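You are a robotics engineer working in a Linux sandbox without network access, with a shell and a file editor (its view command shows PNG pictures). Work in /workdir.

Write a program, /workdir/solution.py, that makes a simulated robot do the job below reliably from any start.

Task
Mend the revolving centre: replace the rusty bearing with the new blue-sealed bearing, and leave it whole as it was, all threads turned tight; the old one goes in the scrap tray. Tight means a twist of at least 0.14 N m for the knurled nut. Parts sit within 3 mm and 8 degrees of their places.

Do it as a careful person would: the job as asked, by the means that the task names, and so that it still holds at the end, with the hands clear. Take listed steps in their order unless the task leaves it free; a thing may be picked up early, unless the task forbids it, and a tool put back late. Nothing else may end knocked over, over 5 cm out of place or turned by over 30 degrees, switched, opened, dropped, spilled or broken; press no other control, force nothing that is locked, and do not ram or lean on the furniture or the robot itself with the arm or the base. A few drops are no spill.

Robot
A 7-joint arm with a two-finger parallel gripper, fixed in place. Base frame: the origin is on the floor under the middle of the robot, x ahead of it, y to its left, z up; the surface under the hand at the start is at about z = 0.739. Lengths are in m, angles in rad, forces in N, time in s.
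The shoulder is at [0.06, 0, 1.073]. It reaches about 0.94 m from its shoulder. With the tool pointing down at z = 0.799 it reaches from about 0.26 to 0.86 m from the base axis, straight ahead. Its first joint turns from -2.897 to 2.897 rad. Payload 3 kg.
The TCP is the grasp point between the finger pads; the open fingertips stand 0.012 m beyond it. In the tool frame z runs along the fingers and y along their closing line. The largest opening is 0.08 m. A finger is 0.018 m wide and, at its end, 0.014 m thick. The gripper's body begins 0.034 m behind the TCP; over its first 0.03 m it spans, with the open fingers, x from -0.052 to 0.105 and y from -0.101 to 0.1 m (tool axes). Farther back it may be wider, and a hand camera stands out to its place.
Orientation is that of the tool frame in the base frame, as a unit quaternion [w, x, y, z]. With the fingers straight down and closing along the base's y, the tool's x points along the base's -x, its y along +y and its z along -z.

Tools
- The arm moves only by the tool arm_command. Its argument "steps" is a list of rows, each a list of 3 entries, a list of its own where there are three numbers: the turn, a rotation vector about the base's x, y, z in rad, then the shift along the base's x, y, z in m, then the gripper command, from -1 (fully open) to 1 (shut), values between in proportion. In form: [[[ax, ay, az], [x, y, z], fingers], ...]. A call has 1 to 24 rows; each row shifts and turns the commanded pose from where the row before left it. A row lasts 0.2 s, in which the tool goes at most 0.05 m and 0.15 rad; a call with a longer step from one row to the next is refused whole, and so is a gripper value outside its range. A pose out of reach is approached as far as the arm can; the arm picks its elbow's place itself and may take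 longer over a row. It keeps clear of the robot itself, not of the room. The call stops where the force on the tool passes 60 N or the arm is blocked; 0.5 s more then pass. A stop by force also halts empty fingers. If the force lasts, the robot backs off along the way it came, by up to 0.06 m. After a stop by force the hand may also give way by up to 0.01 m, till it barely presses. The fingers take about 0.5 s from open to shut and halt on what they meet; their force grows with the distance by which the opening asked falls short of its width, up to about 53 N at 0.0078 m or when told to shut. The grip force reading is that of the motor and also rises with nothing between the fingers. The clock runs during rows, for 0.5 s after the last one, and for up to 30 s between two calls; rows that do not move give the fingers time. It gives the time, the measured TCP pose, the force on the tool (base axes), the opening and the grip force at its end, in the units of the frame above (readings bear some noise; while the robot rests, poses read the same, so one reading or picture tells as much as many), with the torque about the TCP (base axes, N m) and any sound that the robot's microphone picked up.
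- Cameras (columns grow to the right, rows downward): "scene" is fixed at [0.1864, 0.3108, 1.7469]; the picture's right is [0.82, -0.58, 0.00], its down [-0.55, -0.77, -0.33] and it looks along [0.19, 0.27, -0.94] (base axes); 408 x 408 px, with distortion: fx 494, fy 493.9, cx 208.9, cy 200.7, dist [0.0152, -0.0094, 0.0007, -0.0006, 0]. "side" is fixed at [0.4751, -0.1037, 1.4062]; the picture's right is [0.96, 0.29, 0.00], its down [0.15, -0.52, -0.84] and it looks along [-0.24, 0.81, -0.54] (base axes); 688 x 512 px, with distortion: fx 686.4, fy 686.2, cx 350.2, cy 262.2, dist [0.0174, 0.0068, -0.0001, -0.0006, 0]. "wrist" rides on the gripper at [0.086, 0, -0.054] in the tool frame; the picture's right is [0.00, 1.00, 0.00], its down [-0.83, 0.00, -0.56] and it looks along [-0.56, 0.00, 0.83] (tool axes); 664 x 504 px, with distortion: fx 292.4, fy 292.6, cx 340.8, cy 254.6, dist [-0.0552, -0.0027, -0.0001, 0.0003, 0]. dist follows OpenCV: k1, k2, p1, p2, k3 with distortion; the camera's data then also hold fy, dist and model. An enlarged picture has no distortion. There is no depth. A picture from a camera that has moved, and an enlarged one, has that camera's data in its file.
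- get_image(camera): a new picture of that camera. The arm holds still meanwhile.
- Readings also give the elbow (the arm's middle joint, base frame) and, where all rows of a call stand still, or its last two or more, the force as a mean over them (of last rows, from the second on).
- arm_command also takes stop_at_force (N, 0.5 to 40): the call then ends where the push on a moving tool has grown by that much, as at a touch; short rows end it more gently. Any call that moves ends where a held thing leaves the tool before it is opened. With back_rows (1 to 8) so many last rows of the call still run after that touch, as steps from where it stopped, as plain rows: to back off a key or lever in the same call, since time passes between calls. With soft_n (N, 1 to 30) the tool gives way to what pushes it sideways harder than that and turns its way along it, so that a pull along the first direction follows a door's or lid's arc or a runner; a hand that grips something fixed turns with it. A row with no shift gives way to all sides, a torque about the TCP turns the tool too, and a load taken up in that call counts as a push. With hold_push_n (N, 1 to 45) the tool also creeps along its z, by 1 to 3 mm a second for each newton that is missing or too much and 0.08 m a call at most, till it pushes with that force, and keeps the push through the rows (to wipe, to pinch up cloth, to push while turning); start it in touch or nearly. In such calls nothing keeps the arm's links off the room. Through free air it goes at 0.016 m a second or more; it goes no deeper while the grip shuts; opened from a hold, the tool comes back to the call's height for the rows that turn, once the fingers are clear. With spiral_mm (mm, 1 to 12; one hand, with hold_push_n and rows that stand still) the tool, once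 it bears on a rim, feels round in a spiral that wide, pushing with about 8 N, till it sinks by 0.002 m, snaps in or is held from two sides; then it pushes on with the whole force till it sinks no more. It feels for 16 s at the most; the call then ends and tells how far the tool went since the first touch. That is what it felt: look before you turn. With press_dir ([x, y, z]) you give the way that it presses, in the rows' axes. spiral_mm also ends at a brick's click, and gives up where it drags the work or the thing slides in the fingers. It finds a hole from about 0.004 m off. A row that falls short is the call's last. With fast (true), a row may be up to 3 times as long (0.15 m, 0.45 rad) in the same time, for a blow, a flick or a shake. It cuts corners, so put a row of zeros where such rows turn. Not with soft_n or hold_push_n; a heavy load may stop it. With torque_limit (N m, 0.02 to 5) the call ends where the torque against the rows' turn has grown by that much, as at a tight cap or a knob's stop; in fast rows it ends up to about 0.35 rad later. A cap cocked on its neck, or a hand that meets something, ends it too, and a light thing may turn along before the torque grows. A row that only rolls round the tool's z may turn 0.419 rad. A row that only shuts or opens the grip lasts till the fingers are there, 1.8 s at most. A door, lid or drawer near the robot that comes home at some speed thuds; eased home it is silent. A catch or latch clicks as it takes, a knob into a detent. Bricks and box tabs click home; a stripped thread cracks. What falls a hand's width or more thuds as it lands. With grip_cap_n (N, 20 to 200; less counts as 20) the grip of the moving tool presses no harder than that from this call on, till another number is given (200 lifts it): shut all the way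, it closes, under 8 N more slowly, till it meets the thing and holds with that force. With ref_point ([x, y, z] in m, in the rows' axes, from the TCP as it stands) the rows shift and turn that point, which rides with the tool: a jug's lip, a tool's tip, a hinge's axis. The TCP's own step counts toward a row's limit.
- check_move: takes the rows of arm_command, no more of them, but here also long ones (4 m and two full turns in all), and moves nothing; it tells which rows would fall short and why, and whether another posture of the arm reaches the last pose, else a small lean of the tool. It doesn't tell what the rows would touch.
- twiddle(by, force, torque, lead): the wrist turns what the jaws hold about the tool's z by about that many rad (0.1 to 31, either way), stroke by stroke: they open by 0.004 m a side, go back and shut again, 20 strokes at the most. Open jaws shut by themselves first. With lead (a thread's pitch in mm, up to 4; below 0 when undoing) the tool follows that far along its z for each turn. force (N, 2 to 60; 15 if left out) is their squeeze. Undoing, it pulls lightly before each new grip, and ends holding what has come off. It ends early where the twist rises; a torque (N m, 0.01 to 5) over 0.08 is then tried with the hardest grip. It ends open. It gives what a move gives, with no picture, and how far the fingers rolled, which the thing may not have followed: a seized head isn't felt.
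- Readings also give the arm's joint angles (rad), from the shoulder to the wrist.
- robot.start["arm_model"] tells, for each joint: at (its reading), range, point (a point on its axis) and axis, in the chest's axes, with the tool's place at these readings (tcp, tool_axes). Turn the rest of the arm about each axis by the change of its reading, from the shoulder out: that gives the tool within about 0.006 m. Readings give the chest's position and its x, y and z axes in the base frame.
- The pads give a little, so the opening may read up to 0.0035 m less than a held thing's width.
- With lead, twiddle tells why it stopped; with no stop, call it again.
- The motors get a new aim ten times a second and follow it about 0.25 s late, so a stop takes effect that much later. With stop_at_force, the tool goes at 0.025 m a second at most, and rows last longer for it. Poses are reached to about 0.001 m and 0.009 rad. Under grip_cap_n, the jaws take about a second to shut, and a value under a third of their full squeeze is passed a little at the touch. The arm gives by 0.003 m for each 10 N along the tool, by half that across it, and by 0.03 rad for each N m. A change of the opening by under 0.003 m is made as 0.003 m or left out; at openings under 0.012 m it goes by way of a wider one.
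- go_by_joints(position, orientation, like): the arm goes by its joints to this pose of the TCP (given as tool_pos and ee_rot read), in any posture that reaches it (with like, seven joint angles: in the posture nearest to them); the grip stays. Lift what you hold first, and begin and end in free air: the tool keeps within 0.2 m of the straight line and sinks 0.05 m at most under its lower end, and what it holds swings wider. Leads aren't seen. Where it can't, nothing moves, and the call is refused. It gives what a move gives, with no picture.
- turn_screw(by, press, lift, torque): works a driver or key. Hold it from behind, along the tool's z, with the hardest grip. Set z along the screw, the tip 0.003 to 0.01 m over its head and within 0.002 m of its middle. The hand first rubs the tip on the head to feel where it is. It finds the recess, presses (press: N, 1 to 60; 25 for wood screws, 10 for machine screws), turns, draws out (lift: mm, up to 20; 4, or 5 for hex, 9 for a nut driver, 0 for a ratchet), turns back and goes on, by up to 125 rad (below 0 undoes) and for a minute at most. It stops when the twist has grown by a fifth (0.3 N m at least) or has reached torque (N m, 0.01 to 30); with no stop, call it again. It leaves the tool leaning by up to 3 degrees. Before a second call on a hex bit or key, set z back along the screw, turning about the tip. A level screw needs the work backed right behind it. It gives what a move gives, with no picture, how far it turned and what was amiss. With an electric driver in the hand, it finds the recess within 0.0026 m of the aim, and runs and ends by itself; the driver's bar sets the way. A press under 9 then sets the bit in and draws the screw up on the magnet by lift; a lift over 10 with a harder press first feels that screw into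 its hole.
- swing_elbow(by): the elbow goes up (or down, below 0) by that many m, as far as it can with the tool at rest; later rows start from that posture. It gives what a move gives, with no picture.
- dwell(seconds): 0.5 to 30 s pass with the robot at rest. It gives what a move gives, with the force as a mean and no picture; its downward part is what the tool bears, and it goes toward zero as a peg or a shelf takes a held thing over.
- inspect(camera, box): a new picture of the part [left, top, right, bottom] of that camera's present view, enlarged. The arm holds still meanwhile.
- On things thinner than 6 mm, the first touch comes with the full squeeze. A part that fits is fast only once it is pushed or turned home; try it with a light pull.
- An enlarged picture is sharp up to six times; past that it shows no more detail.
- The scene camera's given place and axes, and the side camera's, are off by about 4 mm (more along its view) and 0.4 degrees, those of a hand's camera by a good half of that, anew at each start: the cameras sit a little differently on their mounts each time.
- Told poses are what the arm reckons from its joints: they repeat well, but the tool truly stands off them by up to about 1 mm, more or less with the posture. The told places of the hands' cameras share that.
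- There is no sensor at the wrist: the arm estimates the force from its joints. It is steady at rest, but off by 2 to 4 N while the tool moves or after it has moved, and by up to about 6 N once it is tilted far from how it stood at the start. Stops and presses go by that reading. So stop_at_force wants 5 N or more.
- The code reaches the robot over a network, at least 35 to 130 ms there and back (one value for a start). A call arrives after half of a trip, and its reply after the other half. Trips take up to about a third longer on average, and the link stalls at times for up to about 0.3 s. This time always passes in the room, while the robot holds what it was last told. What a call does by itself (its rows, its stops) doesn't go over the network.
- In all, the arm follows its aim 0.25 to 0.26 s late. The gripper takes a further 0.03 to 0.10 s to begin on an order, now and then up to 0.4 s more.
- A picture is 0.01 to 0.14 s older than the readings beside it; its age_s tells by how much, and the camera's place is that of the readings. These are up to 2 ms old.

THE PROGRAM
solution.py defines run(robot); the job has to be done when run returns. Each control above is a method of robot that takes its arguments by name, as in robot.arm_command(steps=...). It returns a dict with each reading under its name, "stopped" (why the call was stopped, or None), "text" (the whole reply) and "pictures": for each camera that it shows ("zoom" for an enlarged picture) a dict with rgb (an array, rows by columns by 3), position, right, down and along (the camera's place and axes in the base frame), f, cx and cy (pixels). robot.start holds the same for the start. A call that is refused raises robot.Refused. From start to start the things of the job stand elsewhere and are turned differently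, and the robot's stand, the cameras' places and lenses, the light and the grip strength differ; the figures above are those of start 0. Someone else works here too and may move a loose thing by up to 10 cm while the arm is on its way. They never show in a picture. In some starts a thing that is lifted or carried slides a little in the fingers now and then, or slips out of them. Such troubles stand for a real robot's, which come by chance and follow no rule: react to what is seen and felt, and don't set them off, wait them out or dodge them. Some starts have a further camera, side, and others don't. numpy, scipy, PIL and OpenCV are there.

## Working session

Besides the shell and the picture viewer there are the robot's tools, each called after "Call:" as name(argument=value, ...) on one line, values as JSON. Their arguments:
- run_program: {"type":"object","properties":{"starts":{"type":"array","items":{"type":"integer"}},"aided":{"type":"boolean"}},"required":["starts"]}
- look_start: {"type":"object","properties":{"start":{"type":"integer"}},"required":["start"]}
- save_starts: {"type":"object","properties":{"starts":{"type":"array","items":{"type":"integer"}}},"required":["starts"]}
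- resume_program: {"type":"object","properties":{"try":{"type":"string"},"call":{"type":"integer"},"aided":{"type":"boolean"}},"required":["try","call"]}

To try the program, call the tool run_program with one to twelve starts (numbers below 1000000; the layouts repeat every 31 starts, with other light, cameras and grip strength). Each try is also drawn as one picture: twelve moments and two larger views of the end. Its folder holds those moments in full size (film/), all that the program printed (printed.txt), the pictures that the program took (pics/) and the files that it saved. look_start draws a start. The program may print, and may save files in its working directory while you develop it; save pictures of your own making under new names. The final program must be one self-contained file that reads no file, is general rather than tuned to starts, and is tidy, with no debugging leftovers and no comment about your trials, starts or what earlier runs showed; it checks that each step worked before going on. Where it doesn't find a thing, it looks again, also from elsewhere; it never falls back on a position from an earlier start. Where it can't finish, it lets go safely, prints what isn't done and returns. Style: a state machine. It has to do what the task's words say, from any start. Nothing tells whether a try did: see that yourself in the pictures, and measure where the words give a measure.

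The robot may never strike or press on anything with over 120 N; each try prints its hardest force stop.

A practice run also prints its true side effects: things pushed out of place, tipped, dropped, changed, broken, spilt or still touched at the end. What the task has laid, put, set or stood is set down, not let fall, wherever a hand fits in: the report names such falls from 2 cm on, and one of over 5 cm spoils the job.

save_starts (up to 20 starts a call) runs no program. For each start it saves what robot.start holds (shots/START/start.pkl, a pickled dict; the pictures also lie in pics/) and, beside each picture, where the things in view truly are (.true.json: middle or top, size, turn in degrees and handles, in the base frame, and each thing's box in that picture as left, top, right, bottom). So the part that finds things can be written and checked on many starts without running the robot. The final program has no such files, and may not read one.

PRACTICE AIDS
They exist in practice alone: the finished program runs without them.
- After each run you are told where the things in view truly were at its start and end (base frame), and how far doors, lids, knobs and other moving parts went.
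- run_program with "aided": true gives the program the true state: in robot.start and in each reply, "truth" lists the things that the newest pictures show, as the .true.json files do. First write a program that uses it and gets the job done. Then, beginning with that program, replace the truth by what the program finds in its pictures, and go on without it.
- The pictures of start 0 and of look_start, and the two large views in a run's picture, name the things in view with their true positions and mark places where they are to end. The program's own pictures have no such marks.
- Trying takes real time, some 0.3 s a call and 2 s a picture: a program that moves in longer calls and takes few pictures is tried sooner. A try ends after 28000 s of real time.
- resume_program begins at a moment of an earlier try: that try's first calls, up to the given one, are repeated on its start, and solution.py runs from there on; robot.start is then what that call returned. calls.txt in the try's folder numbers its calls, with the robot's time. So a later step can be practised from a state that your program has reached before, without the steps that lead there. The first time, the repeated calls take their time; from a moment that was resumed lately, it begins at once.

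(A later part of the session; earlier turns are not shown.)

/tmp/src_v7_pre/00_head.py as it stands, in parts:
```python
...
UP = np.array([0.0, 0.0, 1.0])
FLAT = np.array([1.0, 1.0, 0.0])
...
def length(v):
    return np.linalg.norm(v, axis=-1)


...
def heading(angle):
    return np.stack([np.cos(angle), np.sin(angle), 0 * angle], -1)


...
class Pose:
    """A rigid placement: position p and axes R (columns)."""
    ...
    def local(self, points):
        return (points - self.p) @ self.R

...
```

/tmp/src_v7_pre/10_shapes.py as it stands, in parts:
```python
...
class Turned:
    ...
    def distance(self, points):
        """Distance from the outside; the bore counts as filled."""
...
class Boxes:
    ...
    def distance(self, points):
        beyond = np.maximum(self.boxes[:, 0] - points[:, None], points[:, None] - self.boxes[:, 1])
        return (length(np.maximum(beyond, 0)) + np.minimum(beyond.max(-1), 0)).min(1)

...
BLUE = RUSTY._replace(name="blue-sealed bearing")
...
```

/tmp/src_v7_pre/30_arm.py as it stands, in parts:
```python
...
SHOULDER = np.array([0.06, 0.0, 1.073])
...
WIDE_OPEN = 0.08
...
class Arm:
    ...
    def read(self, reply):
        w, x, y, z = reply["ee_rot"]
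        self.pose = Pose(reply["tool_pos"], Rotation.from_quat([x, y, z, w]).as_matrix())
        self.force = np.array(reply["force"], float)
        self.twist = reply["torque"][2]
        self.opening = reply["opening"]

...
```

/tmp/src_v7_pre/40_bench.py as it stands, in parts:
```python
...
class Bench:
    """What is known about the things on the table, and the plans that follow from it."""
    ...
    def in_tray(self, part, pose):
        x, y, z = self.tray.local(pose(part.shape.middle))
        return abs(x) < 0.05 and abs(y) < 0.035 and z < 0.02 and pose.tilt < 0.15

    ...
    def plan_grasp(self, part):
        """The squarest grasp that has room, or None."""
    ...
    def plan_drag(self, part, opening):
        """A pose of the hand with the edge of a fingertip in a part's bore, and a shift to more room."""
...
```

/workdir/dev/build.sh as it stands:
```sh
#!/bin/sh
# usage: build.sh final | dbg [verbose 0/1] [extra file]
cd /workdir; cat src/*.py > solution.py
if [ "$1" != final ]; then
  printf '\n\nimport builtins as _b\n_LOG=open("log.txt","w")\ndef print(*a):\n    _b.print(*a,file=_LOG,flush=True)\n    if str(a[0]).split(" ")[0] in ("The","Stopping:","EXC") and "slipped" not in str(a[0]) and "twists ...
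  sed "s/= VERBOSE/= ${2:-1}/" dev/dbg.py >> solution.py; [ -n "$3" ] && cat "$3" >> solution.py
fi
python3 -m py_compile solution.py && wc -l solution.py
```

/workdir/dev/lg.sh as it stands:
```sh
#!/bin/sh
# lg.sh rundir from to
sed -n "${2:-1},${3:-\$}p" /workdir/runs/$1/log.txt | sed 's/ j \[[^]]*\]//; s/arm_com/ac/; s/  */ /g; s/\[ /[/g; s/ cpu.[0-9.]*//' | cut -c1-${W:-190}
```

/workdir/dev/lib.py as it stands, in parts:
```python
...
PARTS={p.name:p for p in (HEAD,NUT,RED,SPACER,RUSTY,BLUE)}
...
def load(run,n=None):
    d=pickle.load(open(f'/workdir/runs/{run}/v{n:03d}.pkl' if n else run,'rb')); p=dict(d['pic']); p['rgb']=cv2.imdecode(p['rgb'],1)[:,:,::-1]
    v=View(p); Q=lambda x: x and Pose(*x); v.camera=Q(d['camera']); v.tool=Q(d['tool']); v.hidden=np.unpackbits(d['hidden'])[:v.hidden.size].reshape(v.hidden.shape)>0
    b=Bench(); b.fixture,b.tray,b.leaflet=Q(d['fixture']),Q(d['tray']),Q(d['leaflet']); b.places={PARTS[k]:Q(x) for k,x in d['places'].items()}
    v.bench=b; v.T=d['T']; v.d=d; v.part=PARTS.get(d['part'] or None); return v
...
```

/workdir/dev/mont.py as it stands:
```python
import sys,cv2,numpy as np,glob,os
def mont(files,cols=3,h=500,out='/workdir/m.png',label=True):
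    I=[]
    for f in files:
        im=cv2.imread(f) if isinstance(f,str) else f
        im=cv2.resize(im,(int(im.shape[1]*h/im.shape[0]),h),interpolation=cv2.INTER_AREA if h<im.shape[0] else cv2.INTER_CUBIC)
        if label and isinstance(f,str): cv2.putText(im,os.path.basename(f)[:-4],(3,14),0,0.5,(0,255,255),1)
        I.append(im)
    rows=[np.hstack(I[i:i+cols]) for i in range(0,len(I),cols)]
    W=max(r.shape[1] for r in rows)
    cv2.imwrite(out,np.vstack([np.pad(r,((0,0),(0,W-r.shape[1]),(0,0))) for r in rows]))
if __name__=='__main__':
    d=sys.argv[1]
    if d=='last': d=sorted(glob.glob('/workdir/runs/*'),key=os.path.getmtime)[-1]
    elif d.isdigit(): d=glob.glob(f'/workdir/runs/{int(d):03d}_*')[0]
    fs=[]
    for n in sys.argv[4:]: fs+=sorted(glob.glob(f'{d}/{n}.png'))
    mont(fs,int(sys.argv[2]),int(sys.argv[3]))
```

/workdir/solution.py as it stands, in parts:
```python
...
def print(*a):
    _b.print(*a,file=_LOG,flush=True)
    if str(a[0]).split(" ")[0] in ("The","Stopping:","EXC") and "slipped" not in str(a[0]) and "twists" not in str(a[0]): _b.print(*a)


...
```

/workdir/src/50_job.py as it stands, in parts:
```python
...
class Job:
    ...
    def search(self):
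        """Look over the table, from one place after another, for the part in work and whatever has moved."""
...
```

```bash
cd /workdir && n=$(grep -n -i "passed its limit" runs/049_start1079/log.txt | head -1 | cut -d: -f1); echo $n; W=220 dev/lg.sh 049_start1079 $((n-22)) $((n+14)); grep -h "true.*tilt" runs/049_start1079/log.txt | tail -6
```

```text
530
 . 417 ac 4 t637.1 [-0.5 0.6 119.5] lag [0.5 -0.3 -0.2] F [-3.1 1.3 0.3] Tz 0.10 o39.0 g0 
 . 418 ac 2 t638.3 [-0.5 0.4 119.9] lag [0.5 -0.1 -0.6] F [-1.8 1. -0.5] Tz 0.07 o39.0 g0 
 . 419 ac 1 t639.3 [0.1 0.2 119.8] lag [-0.1 0.1 -0.5] F [-0.9 1. -0.7] Tz 0.11 o24.8 g45 
 . 420 ac 1 t640.1 [0.2 0.2 119.8] lag [-0.2 0.1 -0.5] F [-1.9 1. -0.9] Tz 0.18 o24.8 g44 
 . 421 ac 1 t640.9 [0.2 0.2 119.8] lag [-0.2 0.1 -0.5] F [-2. 1.3 -1.2] Tz 0.28 o24.8 g44 
 . 422 ac 1 t641.6 [0.2 0.2 119.8] lag [-0.2 0.1 -0.5] F [-2. 1.4 -1.2] Tz 0.52 o24.8 g44 
 . 423 ac 1 t642.6 [-0. 0.2 119.7] lag [0. 0.1 -0.4] F [-2.6 1.4 -0.9] Tz 0.00 o37.8 g0 
LET_GO t=643 c=423 knurled nut FITTED true [-0.5 1.1 111.1] tilt 0 @643
 . 424 ac 1 t643.6 [0.1 0.2 119.8] lag [-0.1 0.1 -0.5] F [-2.5 1.5 -0.9] Tz 0.00 o47.8 g0 
 . 425 ac 2 t644.6 [-0.6 0.4 164.1] lag [0.6 -0.1 -0.8] F [-1.9 2.4 -2.7] Tz 0.05 o47.8 g0 
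LOCATE t=645 c=425 knurled nut FITTED true [-0.5 1.1 111.1] tilt 0 @645
 . 426 ac 4 t646.0 [0.2 0. 142.8] lag [-0.2 -0. -0.2] F [-2.2 2.3 -0.7] Tz 0.16 o79.8 g0 
 fit v58 match_on_spindle 0.67 mid [-0.9 -1.7 113. ] tilt 0.6 tool [1.8 0.3 35.6] true [-0.5 1.1 111.1] tilt 0 @646
 fit v58 match_on_spindle 0.64 mid [-0.2 0.2 111.5] tilt 0.0 tool [-0.1 0.3 37.1] true [-0.5 1.1 111.1] tilt 0 @646
LOCATE t=646 c=427 head FITTED true [-60.5 -137.9 40.1] tilt 0 @646
 . 428 ac 6 t648.5 [-60.1 -138.9 115.6] lag [0.2 0.1 -0.2] F [-2.7 1.6 1.3] Tz 0.13 o79.8 g0 
 fit v59 fits_near_by 0.85 mid [-59.9 -138.8 40.1] tilt 0.4 tool [-0.6 -0.9 115.9] true [-60.5 -137.9 40.1] tilt 0 @648
 . 430 ac 18 t653.1 [-63.4 -138.9 93.6] lag [-0.2 0.8 -1.4] F [-2.6 3.4 -0.5] Tz -0.09 o37.8 g0 
 . 431 ac 1 t654.0 [-63.3 -137.7 92.6] lag [-0.5 0.1 -1.4] F [-2.9 3. -0.4] Tz -0.05 o37.8 g0 
 . 432 ac 1 t654.7 [-63.6 -138.9 92.4] lag [-0.3 0.4 -0.5] F [-2.9 3. -1.1] Tz -0.08 o37.8 g0 
 . 433 ac 1 t655.5 [-63.7 -138.1 91.7] lag [0. 0.5 0.4] F [-3.3 2.5 -1. ] Tz 0.02 o37.8 g0 
 . 434 ac 5 t657.1 [-63.9 -137.5 70.2] lag [0.3 -0.6 0. ] F [-2.9 2.7 -0.5] Tz -0.01 o37.8 g0 
 . 435 ac 1 t657.9 [-64.4 -136.6 69.9] lag [0.8 -1.5 0.3] F [-2.7 3.6 -1.9] Tz -0.09 o0.0 g35 stops so far: 1, the hardest at 61 N | stopped in row 1: the force on the tool passed its limit at 61 N (the readings are from
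ASKEW missed
LET_GO t=658 c=435 head FITTED true [-36.5 -139.9 40.1] tilt 0 @658
 . 436 ac 1 t658.8 [-64.2 -137.1 71. ] lag [-0.2 0.5 -1.1] F [-2.7 3.2 -2.6] Tz -0.08 o32.0 g0 stops so far: 1, the hardest at 61 N
 . 437 ac 2 t659.8 [-64.8 -137.5 114.6] lag [0.4 0.9 -0.7] F [-2.6 3.5 -3.3] Tz 0.00 o32.0 g0 stops so far: 1, the hardest at 61 N
LOCATE t=660 c=437 head FITTED true [-36.5 -139.9 40.1] tilt 0 @660
 . 438 ac 18 t664.1 [-59.4 -138.6 116.1] lag [-0.5 -0.2 -0.7] F [-2. 2.2 -0.7] Tz 0.10 o80.0 g0 stops so far: 1, the hardest at 61 N
 fit v60 fits_near_by 0.13 mid [-43. -147.2 47.6] tilt 6.7 tool [-1.2 -20.6 108.6] true [-36.5 -139.9 40.1] tilt 0 @664
SEARCH t=664 c=439 head FITTED true [-36.5 -139.9 40.1] tilt 0 @664
 . 440 ac 7 t666.7 [0.6 -163.5 326.3] lag [-0.3 -0. -1.2] F [-4.2 2.3 -0.9] Tz 0.16 o80.0 g0 stops so far: 1, the hardest at 61 N
 . 441 go_by_j 0 t668.0 [0.4 -163.3 325. ] lag [-0.1 -0.2 0.1] F [-3.8 2. -0.7] Tz 0.19 o80.0 g0 stops so far: 1, the hardest at 61 N
 col v61 find_tray 0.86 (array([561.5, 512.3, 732.9]), 142) ([0.556, 0.51, 0.75], -38.0)
 col v61 find_tray 0.86 (array([561.3, 512.2, 732.9]), 142) ([0.556, 0.51, 0.75], -38.0)
 col v61 find_leaflet 0.55 (array([435.4, 857.8, 732.9]), -36) ([0.433, 0.858, 0.865], -36.0)
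 fit v62 fits_lying 0.82 mid [266.8 -148.6 13.1] tilt 0.4 tool [-126.1 -234. 318.7] true [-36.5 -139.9 40.1] tilt 0 @668
   head true [  0.5   1.1 107.1] tilt 0 @716
   knurled nut true [ -0.5   1.1 111.1] tilt 0 @668
   red-sealed bearing true [-0.5  1.1 99.1] tilt 0 @707
   spacer true [ 0.5  1.1 86.1] tilt 0 @707
   blue-sealed bearing true [-0.5  1.1 72.1] tilt 0 @716
   rusty bearing true [ 265.5 -147.9   11.1] tilt 0 @716
```

```bash
cd /workdir && dev/build.sh final; grep -n "pickle\|open(\|builtins\|truth" solution.py; awk 'length>120' solution.py; cp solution.py /tmp/solution_final_d.py; rm -rf /tmp/src_v8; cp -r src /tmp/src_v8; df -h /workdir | tail -1
```

```text
1491 solution.py
/dev/vda        252G   13G   70G  15% /
```

Call:
run_program(starts=[1091,1092,1093,1094,1095,1096,1097,1098,1099,1100,1101,1102])

```text
start 1091: the program ran to its end; ended at 612 s after 405 calls; force stops 0; side effects: none; picture: runs/050_start1091/film.png
truly, at the start (base frame, m): blue-sealed bearing middle [0.507, 0.679, 0.745], turned 47.0 degrees; centre head middle [0.367, 0.689, 0.846], turned -49.0 degrees; scrap top [0.309, 0.554, 0.745], turned -118.0 degrees; scrap tray middle [0.309, 0.554, 0.756], turned -118.0 degrees
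truly, at the end (base frame, m): thrust washer middle [0.367, 0.688, 0.803], turned -49.0 degrees; blue-sealed bearing middle [0.367, 0.689, 0.812], turned 56.0 degrees; centre head middle [0.367, 0.689, 0.846], turned -49.0 degrees; rusty bearing middle [0.309, 0.552, 0.751], turned -90.0 degrees; scrap top [0.309, 0.554, 0.745], turned -118.0 degrees; scrap tray middle [0.309, 0.554, 0.756], turned -118.0 degrees
The spacer slipped out of the fingers.
The revolving centre is mended.

start 1092: the program ran to its end; ended at 559 s after 396 calls; force stops 0; side effects: none; picture: runs/050_start1092/film.png
truly, at the start (base frame, m): blue-sealed bearing middle [0.647, 0.337, 0.752], turned 20.0 degrees; centre head middle [0.598, 0.447, 0.853], turned -76.0 degrees; scrap top [0.482, 0.325, 0.752], turned -16.0 degrees
truly, at the end (base frame, m): thrust washer middle [0.598, 0.447, 0.81], turned -77.0 degrees; blue-sealed bearing middle [0.598, 0.447, 0.819], turned -4.0 degrees; centre head middle [0.598, 0.447, 0.853], turned -76.0 degrees; rusty bearing middle [0.483, 0.326, 0.758], turned -79.0 degrees; scrap top [0.482, 0.325, 0.752], turned -16.0 degrees; scrap tray middle [0.482, 0.325, 0.763], turned -16.0 degrees
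The revolving centre is mended.

start 1093: the program ran to its end; ended at 591 s after 402 calls; force stops 0; side effects: none; picture: runs/050_start1093/film.png
truly, at the start (base frame, m): blue-sealed bearing middle [0.424, 0.691, 0.739], turned -31.0 degrees; centre head middle [0.335, 0.677, 0.841], turned -32.0 degrees; scrap top [0.609, 0.55, 0.739], turned -32.0 degrees
truly, at the end (base frame, m): blue-sealed bearing middle [0.335, 0.678, 0.806], turned -13.0 degrees; centre head middle [0.335, 0.677, 0.841], turned -33.0 degrees; rusty bearing middle [0.608, 0.551, 0.745], turned -55.0 degrees; scrap top [0.609, 0.55, 0.739], turned -32.0 degrees; scrap tray middle [0.609, 0.55, 0.751], turned -32.0 degrees
The revolving centre is mended.

start 1094: the program ran to its end; ended at 535 s after 376 calls; force stops 0; side effects: none; picture: runs/050_start1094/film.png
truly, at the start (base frame, m): blue-sealed bearing middle [0.483, 0.502, 0.751], turned -134.0 degrees; centre head middle [0.452, 0.606, 0.852], turned -54.0 degrees; scrap top [0.553, 0.366, 0.751], turned 155.0 degrees
truly, at the end (base frame, m): blue-sealed bearing middle [0.452, 0.606, 0.818], turned -150.0 degrees; centre head middle [0.452, 0.606, 0.852], turned -54.0 degrees; rusty bearing middle [0.552, 0.365, 0.757], turned -74.0 degrees; scrap top [0.553, 0.366, 0.751], turned 155.0 degrees; scrap tray middle [0.553, 0.366, 0.762], turned 155.0 degrees; centre leaflet middle [0.671, 0.649, 0.878], turned -57.0 degrees
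The revolving centre is mended.

start 1095: the program ran to its end; ended at 547 s after 377 calls; force stops 0; side effects: none; picture: runs/050_start1095/film.png
truly, at the start (base frame, m): blue-sealed bearing middle [0.418, 0.422, 0.737], turned -34.0 degrees; centre head middle [0.454, 0.662, 0.839], turned -60.0 degrees; scrap top [0.562, 0.508, 0.737], turned 102.0 degrees
truly, at the end (base frame, m): thrust washer middle [0.454, 0.662, 0.796], turned -60.0 degrees; blue-sealed bearing middle [0.455, 0.662, 0.804], turned -24.0 degrees; centre head middle [0.455, 0.663, 0.839], turned -61.0 degrees; rusty bearing middle [0.567, 0.509, 0.743], turned -74.0 degrees; scrap top [0.562, 0.508, 0.737], turned 102.0 degrees; scrap tray middle [0.562, 0.508, 0.749], turned 102.0 degrees
The revolving centre is mended.

start 1096: the program ran to its end; ended at 594 s after 393 calls; force stops 0; side effects: none; picture: runs/050_start1096/film.png
truly, at the start (base frame, m): blue-sealed bearing middle [0.499, 0.538, 0.749], turned 89.0 degrees; centre head middle [0.418, 0.608, 0.85], turned -53.0 degrees; scrap top [0.632, 0.394, 0.749], turned -53.0 degrees
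truly, at the end (base frame, m): blue-sealed bearing middle [0.418, 0.608, 0.816], turned 51.0 degrees; centre head middle [0.418, 0.608, 0.85], turned -52.0 degrees; rusty bearing middle [0.637, 0.395, 0.755], turned -78.0 degrees; scrap top [0.632, 0.394, 0.749], turned -53.0 degrees; scrap tray middle [0.632, 0.394, 0.76], turned -53.0 degrees
The revolving centre is mended.

start 1097: the program ran to its end; ended at 565 s after 401 calls; force stops 0; side effects: none; picture: runs/050_start1097/film.png
truly, at the start (base frame, m): blue-sealed bearing middle [0.255, 0.653, 0.743], turned -156.0 degrees; centre head middle [0.251, 0.762, 0.844], turned -35.0 degrees; scrap top [0.52, 0.622, 0.743], turned -35.0 degrees
truly, at the end (base frame, m): blue-sealed bearing middle [0.252, 0.762, 0.81], turned -154.0 degrees; centre head middle [0.251, 0.762, 0.844], turned -34.0 degrees; rusty bearing middle [0.525, 0.625, 0.749], turned -57.0 degrees; scrap top [0.52, 0.622, 0.743], turned -35.0 degrees; scrap tray middle [0.52, 0.622, 0.754], turned -35.0 degrees
The revolving centre is mended.

start 1098: the program ran to its end; ended at 572 s after 395 calls; force stops 0; side effects: none; picture: runs/050_start1098/film.png
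truly, at the start (base frame, m): blue-sealed bearing middle [0.215, 0.596, 0.742], turned 13.0 degrees; centre head middle [0.054, 0.706, 0.843], turned -8.0 degrees; scrap top [0.357, 0.706, 0.742], turned -8.0 degrees; scrap tray middle [0.357, 0.706, 0.753], turned -8.0 degrees
truly, at the end (base frame, m): blue-sealed bearing middle [0.054, 0.706, 0.809], turned 25.0 degrees; centre head middle [0.054, 0.706, 0.843], turned -9.0 degrees; rusty bearing middle [0.358, 0.709, 0.748], turned -31.0 degrees; scrap top [0.357, 0.706, 0.742], turned -8.0 degrees; scrap tray middle [0.357, 0.706, 0.753], turned -8.0 degrees
The revolving centre is mended.

start 1099: the program ran to its end; ended at 553 s after 381 calls; force stops 0; side effects: none; picture: runs/050_start1099/film.png
truly, at the start (base frame, m): blue-sealed bearing middle [0.42, 0.348, 0.755], turned 2.0 degrees; centre head middle [0.463, 0.552, 0.857], turned -59.0 degrees; scrap top [0.651, 0.315, 0.755], turned -59.0 degrees
truly, at the end (base frame, m): blue-sealed bearing middle [0.463, 0.552, 0.823], turned 14.0 degrees; centre head middle [0.463, 0.552, 0.857], turned -58.0 degrees; rusty bearing middle [0.651, 0.318, 0.761], turned -84.0 degrees; scrap top [0.651, 0.315, 0.755], turned -59.0 degrees; scrap tray middle [0.651, 0.315, 0.767], turned -59.0 degrees
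The revolving centre is mended.

start 1100: the program ran to its end; ended at 563 s after 394 calls; force stops 0; side effects: none; picture: runs/050_start1100/film.png
truly, at the start (base frame, m): blue-sealed bearing middle [0.215, 0.564, 0.748], turned -161.0 degrees; centre head middle [0.329, 0.716, 0.849], turned -48.0 degrees; scrap top [0.473, 0.611, 0.748], turned 94.0 degrees
truly, at the end (base frame, m): blue-sealed bearing middle [0.329, 0.716, 0.815], turned -164.0 degrees; centre head middle [0.329, 0.716, 0.849], turned -52.0 degrees; rusty bearing middle [0.478, 0.61, 0.754], turned -60.0 degrees; scrap top [0.473, 0.611, 0.748], turned 94.0 degrees; scrap tray middle [0.473, 0.611, 0.759], turned 94.0 degrees
The revolving centre is mended.

start 1101: the program ran to its end; ended at 591 s after 383 calls; force stops 0; side effects: none; picture: runs/050_start1101/film.png
truly, at the start (base frame, m): blue-sealed bearing middle [0.717, -0.011, 0.752], turned 106.0 degrees; centre head middle [0.725, 0.174, 0.853], turned -102.0 degrees; scrap top [0.702, -0.128, 0.752], turned -102.0 degrees
truly, at the end (base frame, m): blue-sealed bearing middle [0.725, 0.174, 0.819], turned 65.0 degrees; centre head middle [0.725, 0.174, 0.853], turned -106.0 degrees; rusty bearing middle [0.703, -0.13, 0.758], turned -128.0 degrees; scrap top [0.702, -0.128, 0.752], turned -102.0 degrees; scrap tray middle [0.702, -0.128, 0.763], turned -102.0 degrees; centre leaflet middle [0.948, 0.005, 0.878], turned -98.0 degrees
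The revolving centre is mended.

start 1102: the program ran to its end; ended at 282 s after 193 calls; force stops 0; side effects: none; picture: runs/050_start1102/film.png
truly, at the start (base frame, m): blue-sealed bearing middle [0.139, 0.841, 0.739], turned -137.0 degrees; centre head middle [0.107, 0.774, 0.84], turned -32.0 degrees; scrap top [0.383, 0.65, 0.739], turned -32.0 degrees
truly, at the end (base frame, m): thrust washer middle [0.107, 0.774, 0.797], turned -31.0 degrees; blue-sealed bearing middle [0.124, 0.912, 0.739], turned -137.0 degrees; bearing spacer middle [0.247, 0.555, 0.741], turned -48.0 degrees; red-sealed bearing middle [0.167, 0.533, 0.738], turned -40.0 degrees; centre head middle [0.027, 0.634, 0.773], turned -25.0 degrees; knurled nut middle [0.188, 0.615, 0.739], turned -177.0 degrees; rusty bearing middle [0.383, 0.653, 0.745], turned -55.0 degrees; scrap top [0.383, 0.65, 0.739], turned -32.0 degrees; scrap tray middle [0.383, 0.65, 0.75], turned -32.0 degrees
Stopping: the hand can't get at the blue-sealed bearing
Not done: fit the blue-sealed bearing.
Not done: fit the spacer.
Not done: fit the red-sealed bearing.
Not done: fit the knurled nut.
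Not done: fit the head.
Not done: lay in the scrap tray the rusty bearing.
```

View /workdir/runs/050_start1102/film.png

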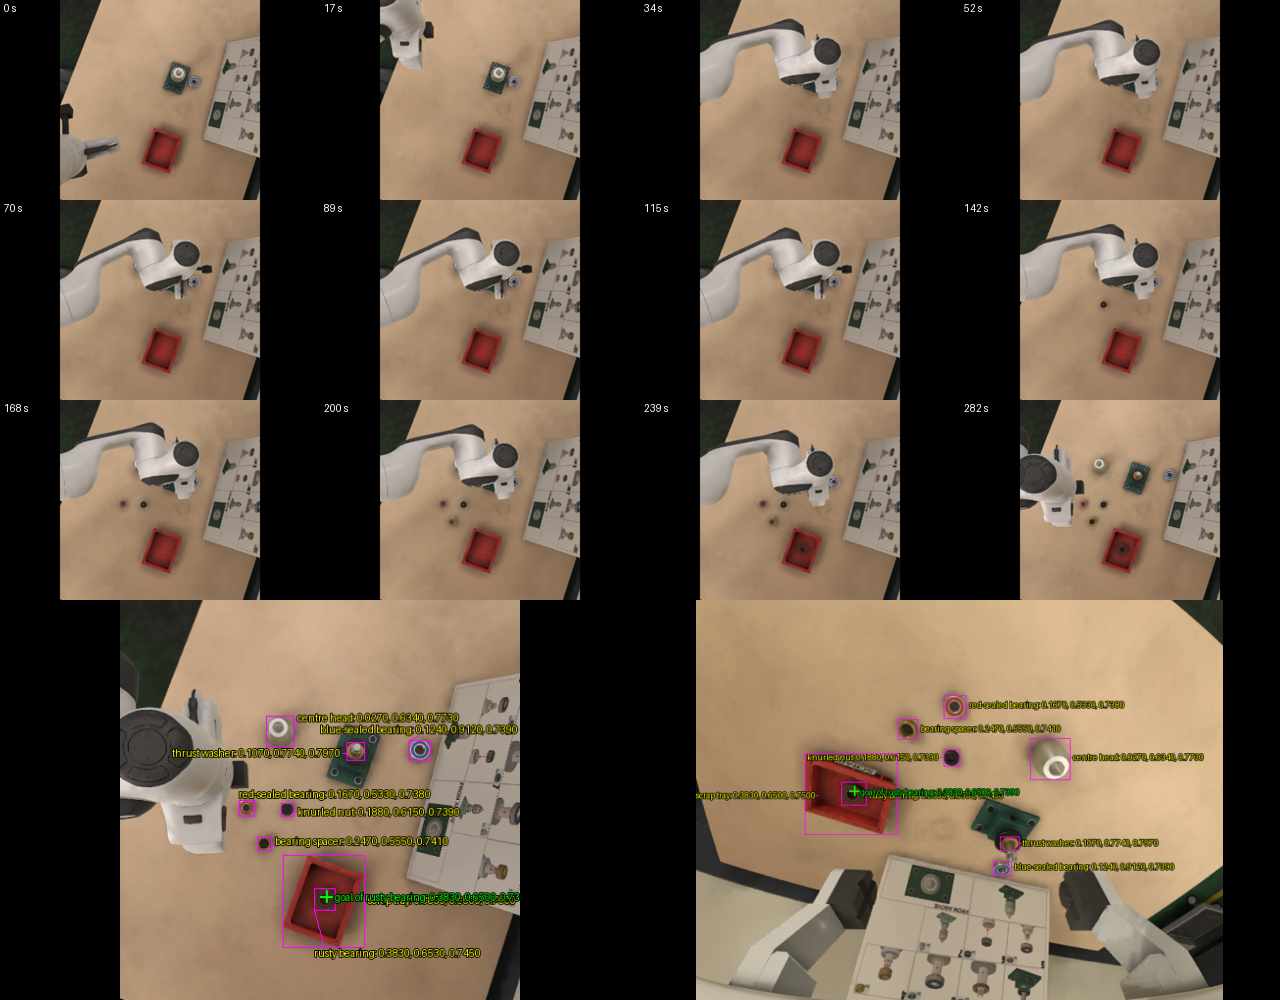

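```bash
cd /workdir && ls runs/050_start1102/pics/*zoom.png | sed 's/.*\///; s/_zoom.png//' | tr '\n' ' '; python3 dev/mont.py runs/050_start1102 5 300 pics/007_zoom pics/009_zoom $(ls runs/050_start1102/pics/*zoom.png | tail -13 | sed 's/.*\///; s/.png//; s/^/pics\//'); tail -30 runs/050_start1102/calls.txt; cat dev/far.py
```

```text
003 007 008 009 010 011 012 014 015 018 020 026 041 048 051 060 105 112 114 122 131 138 140 146 158 164 166 171 189 190 196 197 200 202 211 214 215 216 218 219 220 221 222 224 164 234.6 s arm_command
165 235.8 s arm_command
166 235.9 s inspect
167 236.4 s inspect
168 239.5 s arm_command
169 239.5 s inspect
170 242.7 s arm_command
171 242.7 s inspect
172 249.0 s arm_command
173 252.2 s arm_command
174 253.0 s arm_command
175 255.3 s arm_command
176 257.9 s arm_command
177 258.8 s arm_command
178 260.9 s arm_command
179 260.9 s inspect
180 263.9 s arm_command
181 265.0 s go_by_joints
182 265.1 s inspect
183 265.5 s inspect
184 268.3 s inspect
185 269.4 s inspect
186 270.5 s inspect
187 271.6 s inspect
188 273.0 s inspect
189 273.9 s inspect
190 277.7 s arm_command
191 277.8 s inspect
192 281.1 s arm_command
193 282.4 s go_by_joints

STEPS[:] = STEPS[:5]
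_psd = Bench.plan_set_down
def _psd2(s, part, *a):
    if part is RUSTY:
        need = 0.1 + 0.08 * (int(s.fixture.p[0] * 1e5) % 5)
        s.reachable = lambda h: within_reach(h) and h.axis @ heading(azimuth(h.p)) > need
        h = _psd(s, part, *a); del s.reachable
        print('The lean', round(need, 2), h and (round(float(h.tilt), 2), round(float(roll_of(h)), 1)))
        return h or _psd(s, part, *a)
    return _psd(s, part, *a)
Bench.plan_set_down = _psd2
```

View /workdir/m.png

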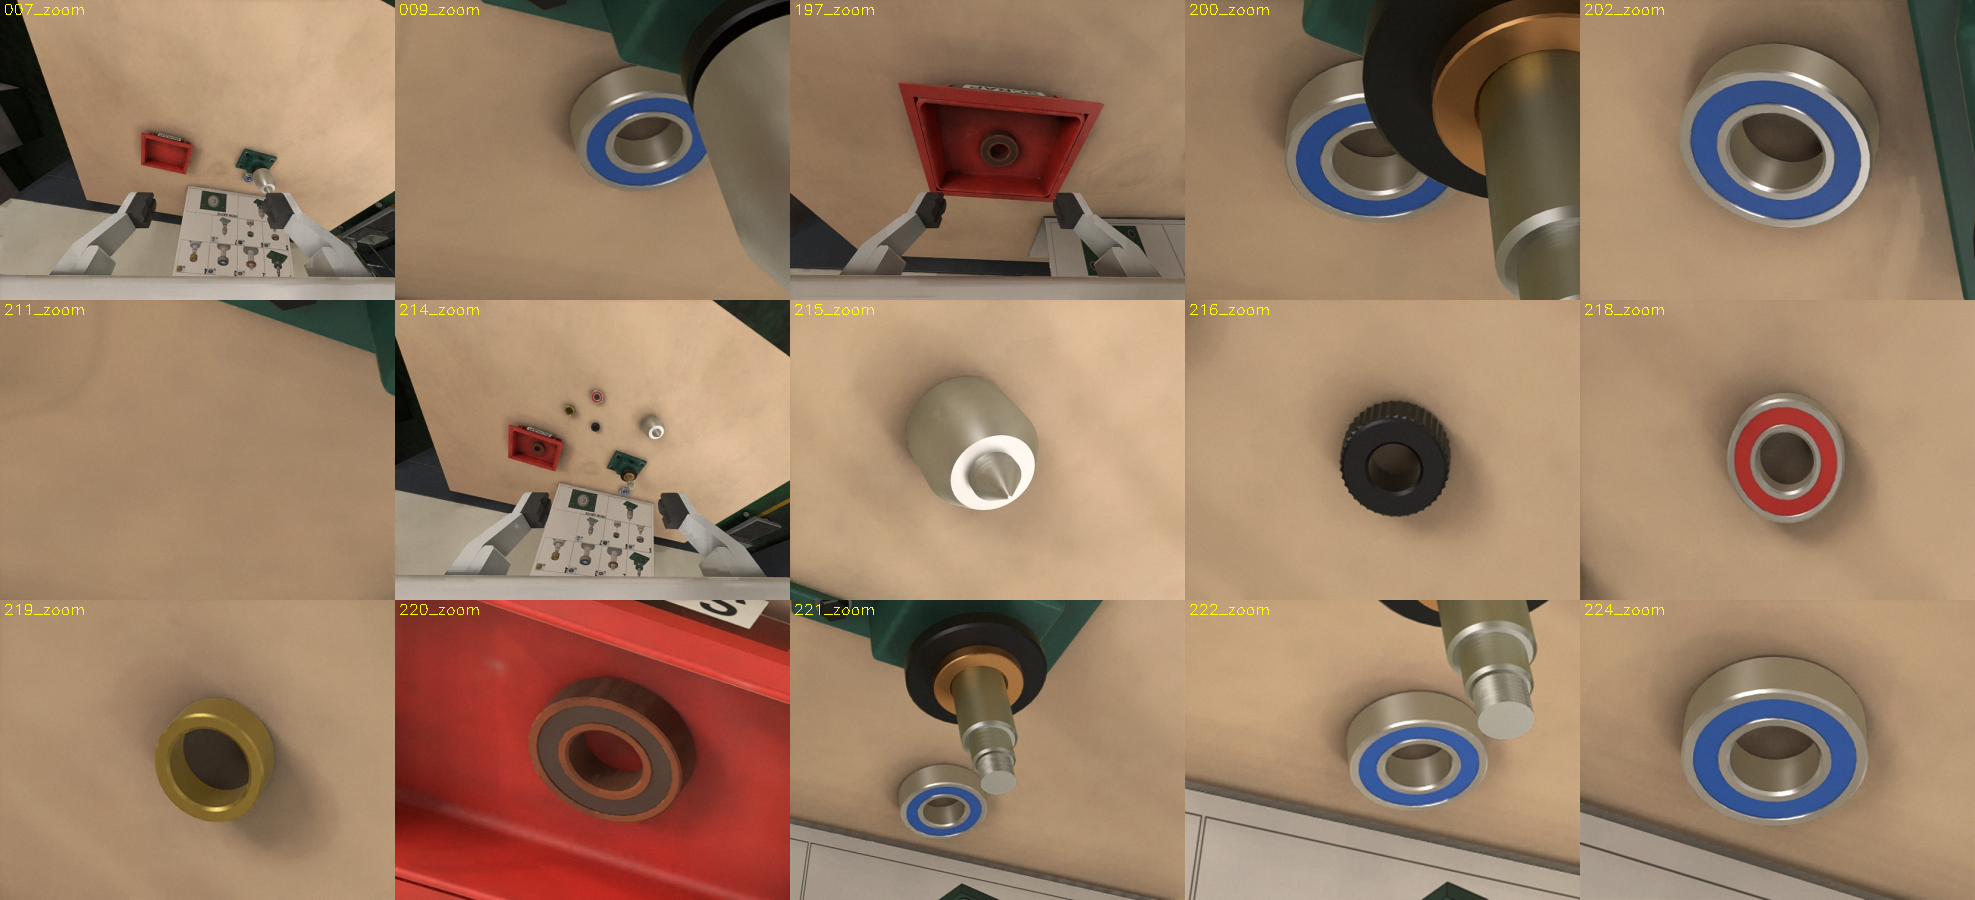

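```bash
cd /workdir
cat > /tmp/lay.py <<'E'
exec(open('/workdir/dev/lib.py').read())
import re
L={}
for r in sorted(glob.glob('/workdir/runs/0*_start*')):
    st=int(r.split('start')[1]); k=st%31
    if k in L or not os.path.exists(r+'/log.txt'): continue
    txt=open(r+'/log.txt').read()
    m=re.search(r'SET_DOWN[^\n]*rusty bearing SCRAPPED.*?fit v(\d+)',txt,re.S)
    if not m or 'SEARCH' in txt[:m.end()] or 'SLIPPED' in txt[:m.end()]: continue
    v=load(os.path.basename(r),int(m[1])); b=v.bench
    if b.leaflet is None or BLUE not in b.places: continue
    L[k]=dict(v.d,pic=None,hidden=None)
pickle.dump(L,open('/workdir/dev/layouts.pkl','wb')); print(sorted(L),len(L))
for k in sorted(L):
    d=L[k]; R=lambda p:length((p-SHOULDER)[:2])
    print(k,'fix %.3f blue %.3f tray %.3f leaf %.3f'%(R(d['fixture'][0]),R(d['places'][BLUE.name][0]),R(d['tray'][0]),R(d['leaflet'][0])))
E
python3 /tmp/lay.py
cat > /tmp/mv.py <<'E'
exec(open('/workdir/dev/lib.py').read())
import re
n=0
for r in sorted(glob.glob('/workdir/runs/0*_start*')):
    if not os.path.exists(r+'/v001.pkl') or not os.path.exists(r+'/log.txt'): continue
    txt=open(r+'/log.txt').read()
    if 'blue-sealed bearing FITTED' not in txt: continue
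    n+=1; last={}
    slipped=set(re.findall(r'The (.*?) slipped',txt))
    for f in sorted(glob.glob(r+'/v*.pkl')):
        d=pickle.load(open(f,'rb'))
        if not d['fixture']: continue
        P={k:x[0] for k,x in d['places'].items() if x[0][2]<d['fixture'][0][2]+0.012}
        if d['tray']: P['tray']=d['tray'][0]
        for k,p in P.items():
            if k in last and k not in slipped and length((p-last[k])[:2])>0.025 and length((p-last[k])[:2])<0.11 and not r.split('/')[-1].startswith(('048','049')):
                print(os.path.basename(r),k,'moved %.3f'%length((p-last[k])[:2]),'reach %.3f -> %.3f'%(length((last[k]-SHOULDER)[:2]),length((p-SHOULDER)[:2])))
            last[k]=p
print(n)
E
python3 /tmp/mv.py
```

```text
[0, 1, 2, 3, 4, 5, 6, 7, 8, 9, 10, 11, 12, 13, 14, 15, 16, 17, 18, 19, 20, 21, 22, 23, 24, 25, 26, 27, 28, 29, 30] 31
0 fix 0.711 blue 0.685 tray 0.588 leaf 0.888
1 fix 0.732 blue 0.623 tray 0.703 leaf 0.830
2 fix 0.720 blue 0.826 tray 0.723 leaf 0.871
3 fix 0.668 blue 0.580 tray 0.522 leaf 0.847
4 fix 0.782 blue 0.672 tray 0.743 leaf 0.921
5 fix 0.786 blue 0.746 tray 0.745 leaf 0.923
6 fix 0.754 blue 0.814 tray 0.607 leaf 0.945
7 fix 0.699 blue 0.677 tray 0.532 leaf 0.880
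8 fix 0.731 blue 0.782 tray 0.778 leaf 0.911
9 fix 0.722 blue 0.657 tray 0.614 leaf 0.800
10 fix 0.770 blue 0.552 tray 0.714 leaf 0.917
11 fix 0.705 blue 0.695 tray 0.694 leaf 0.862
12 fix 0.785 blue 0.682 tray 0.772 leaf 0.932
13 fix 0.706 blue 0.618 tray 0.765 leaf 0.896
14 fix 0.683 blue 0.500 tray 0.670 leaf 0.881
15 fix 0.765 blue 0.585 tray 0.738 leaf 0.920
16 fix 0.687 blue 0.658 tray 0.655 leaf 0.795
17 fix 0.776 blue 0.846 tray 0.726 leaf 0.957
18 fix 0.737 blue 0.687 tray 0.545 leaf 0.804
19 fix 0.765 blue 0.710 tray 0.712 leaf 0.891
20 fix 0.796 blue 0.686 tray 0.780 leaf 0.921
21 fix 0.795 blue 0.760 tray 0.754 leaf 0.939
22 fix 0.720 blue 0.590 tray 0.684 leaf 0.803
23 fix 0.752 blue 0.542 tray 0.772 leaf 0.912
24 fix 0.712 blue 0.576 tray 0.695 leaf 0.873
25 fix 0.702 blue 0.679 tray 0.712 leaf 0.841
26 fix 0.799 blue 0.811 tray 0.751 leaf 0.913
27 fix 0.754 blue 0.642 tray 0.715 leaf 0.889
28 fix 0.713 blue 0.619 tray 0.658 leaf 0.828
29 fix 0.753 blue 0.624 tray 0.732 leaf 0.874
30 fix 0.771 blue 0.694 tray 0.797 leaf 0.931
029_start11 head moved 0.061 reach 0.602 -> 0.547
029_start20 knurled nut moved 0.041 reach 0.575 -> 0.595
031_start8 tray moved 0.025 reach 0.756 -> 0.781
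033_start1009 blue-sealed bearing moved 0.049 reach 0.846 -> 0.832
034_start1023 head moved 0.077 reach 0.731 -> 0.803
034_start1023 head moved 0.079 reach 0.803 -> 0.730
039_start1002 spacer moved 0.100 reach 0.538 -> 0.465
039_start1004 head moved 0.073 reach 0.706 -> 0.648
039_start1009 blue-sealed bearing moved 0.049 reach 0.847 -> 0.832
039_start1017 spacer moved 0.079 reach 0.723 -> 0.741
039_start1024 head moved 0.103 reach 0.585 -> 0.664
039_start1032 head moved 0.044 reach 0.582 -> 0.611
039_start1033 head moved 0.041 reach 0.686 -> 0.647
043_start1053 blue-sealed bearing moved 0.083 reach 0.683 -> 0.655
98
```

```bash
cd /workdir && cat > dev/mc.py <<'E'
import os
os.environ['OMP_NUM_THREADS']='1'; os.environ['OPENBLAS_NUM_THREADS']='1'
exec(open('/workdir/dev/lib.py').read())
from multiprocessing import Pool
LAY=pickle.load(open('/workdir/dev/layouts.pkl','rb'))
def bench(k):
    d=LAY[k]; Q=lambda x: x and Pose(*x); b=Bench(); b.fixture,b.tray,b.leaflet=Q(d['fixture']),Q(d['tray']),Q(d['leaflet']); b.places={PARTS[n]:Q(x) for n,x in d['places'].items()}; return b
def one(a):
    k,i=a; b=bench(k); r=np.random.default_rng(k*1000+i); p0=b.places[BLUE].p*FLAT+b.table*UP
    while True:
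        p=p0+r.uniform(.04,.1)*heading(np.array(r.uniform(0,7)))
        if b.distance((p+.006*UP)[None],BLUE)[0]>.025 and b.leaflet.local(p)[1]<0 and not b.in_tray(BLUE,Pose(p)): break
    b.places[BLUE]=Pose(p); t=time.time()
    res='grasp' if b.plan_grasp(BLUE) else 'drag' if b.plan_drag(BLUE,WIDE_OPEN) or b.plan_drag(BLUE,.024) else 'NONE'
    return k,res,length((p-SHOULDER)[:2]),length((p-b.fixture.p)[:2]),b.leaflet.local(p)[1],time.time()-t,p
if __name__=='__main__':
    with Pool(2) as P: R=P.map(one,[(k,i) for k in range(31) for i in range(int(sys.argv[1]))],1)
    from collections import Counter
    print(Counter(r[1] for r in R))
    for r in sorted(R,key=lambda r:r[2]):
        if r[1]!='grasp' or r[2]>.83: print(r[0],r[1],'reach %.3f fix %.3f leaf %.3f cpu %.1f'%r[2:6])
E
time python3 dev/mc.py 20
```

```text
Counter({'grasp': 590, 'NONE': 16, 'drag': 14})
11 drag reach 0.766 fix 0.080 leaf -0.038 cpu 8.5
11 drag reach 0.768 fix 0.078 leaf -0.039 cpu 8.2
11 drag reach 0.772 fix 0.084 leaf -0.033 cpu 8.0
2 drag reach 0.810 fix 0.090 leaf -0.059 cpu 4.8
8 drag reach 0.811 fix 0.088 leaf -0.053 cpu 4.9
6 drag reach 0.813 fix 0.069 leaf -0.134 cpu 3.7
6 drag reach 0.819 fix 0.077 leaf -0.126 cpu 4.0
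17 drag reach 0.821 fix 0.085 leaf -0.113 cpu 3.6
21 grasp reach 0.831 fix 0.137 leaf -0.083 cpu 0.1
2 grasp reach 0.833 fix 0.158 leaf -0.096 cpu 0.1
26 grasp reach 0.833 fix 0.121 leaf -0.087 cpu 0.1
21 grasp reach 0.836 fix 0.181 leaf -0.068 cpu 0.5
17 grasp reach 0.837 fix 0.109 leaf -0.090 cpu 0.5
8 drag reach 0.838 fix 0.113 leaf -0.028 cpu 2.5
2 grasp reach 0.841 fix 0.187 leaf -0.110 cpu 0.1
26 grasp reach 0.842 fix 0.282 leaf -0.066 cpu 0.3
26 drag reach 0.843 fix 0.241 leaf -0.065 cpu 1.8
21 grasp reach 0.848 fix 0.137 leaf -0.069 cpu 0.1
17 drag reach 0.849 fix 0.105 leaf -0.089 cpu 1.9
2 grasp reach 0.852 fix 0.196 leaf -0.102 cpu 0.1
26 drag reach 0.854 fix 0.234 leaf -0.054 cpu 1.4
6 grasp reach 0.855 fix 0.141 leaf -0.071 cpu 0.1
26 drag reach 0.855 fix 0.274 leaf -0.052 cpu 1.4
26 grasp reach 0.855 fix 0.213 leaf -0.054 cpu 0.4
17 grasp reach 0.857 fix 0.118 leaf -0.076 cpu 0.6
26 drag reach 0.857 fix 0.283 leaf -0.050 cpu 1.2
6 grasp reach 0.859 fix 0.132 leaf -0.074 cpu 0.2
26 grasp reach 0.860 fix 0.218 leaf -0.049 cpu 0.7
2 grasp reach 0.861 fix 0.176 leaf -0.067 cpu 0.2
2 grasp reach 0.866 fix 0.174 leaf -0.058 cpu 0.2
6 grasp reach 0.867 fix 0.179 leaf -0.045 cpu 0.2
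2 grasp reach 0.868 fix 0.172 leaf -0.051 cpu 0.2
26 grasp reach 0.869 fix 0.206 leaf -0.042 cpu 0.3
2 grasp reach 0.870 fix 0.191 leaf -0.070 cpu 0.2
26 NONE reach 0.870 fix 0.287 leaf -0.037 cpu 0.8
6 grasp reach 0.873 fix 0.160 leaf -0.051 cpu 0.2
2 grasp reach 0.873 fix 0.168 leaf -0.037 cpu 0.2
2 grasp reach 0.873 fix 0.178 leaf -0.049 cpu 0.2
17 NONE reach 0.874 fix 0.106 leaf -0.141 cpu 0.7
6 grasp reach 0.875 fix 0.198 leaf -0.033 cpu 0.2
17 NONE reach 0.878 fix 0.108 leaf -0.135 cpu 0.6
17 grasp reach 0.879 fix 0.137 leaf -0.056 cpu 0.3
17 NONE reach 0.880 fix 0.115 leaf -0.143 cpu 0.5
17 NONE reach 0.884 fix 0.126 leaf -0.066 cpu 0.5
6 grasp reach 0.884 fix 0.182 leaf -0.033 cpu 0.2
2 grasp reach 0.887 fix 0.186 leaf -0.032 cpu 0.3
2 grasp reach 0.887 fix 0.190 leaf -0.037 cpu 0.3
2 grasp reach 0.890 fix 0.203 leaf -0.047 cpu 0.3
17 NONE reach 0.892 fix 0.151 leaf -0.041 cpu 0.4
17 NONE reach 0.894 fix 0.153 leaf -0.039 cpu 0.4
17 NONE reach 0.894 fix 0.119 leaf -0.109 cpu 0.4
17 NONE reach 0.894 fix 0.125 leaf -0.073 cpu 0.4
17 NONE reach 0.898 fix 0.122 leaf -0.099 cpu 0.4
17 NONE reach 0.904 fix 0.129 leaf -0.082 cpu 0.4
17 NONE reach 0.904 fix 0.156 leaf -0.036 cpu 0.4
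17 NONE reach 0.917 fix 0.141 leaf -0.080 cpu 0.4
17 NONE reach 0.926 fix 0.167 leaf -0.027 cpu 0.4
17 NONE reach 0.931 fix 0.162 leaf -0.039 cpu 0.4
17 NONE reach 0.934 fix 0.166 leaf -0.033 cpu 0.4
real	1m18.676s
user	2m33.378s
sys	0m0.212s
```

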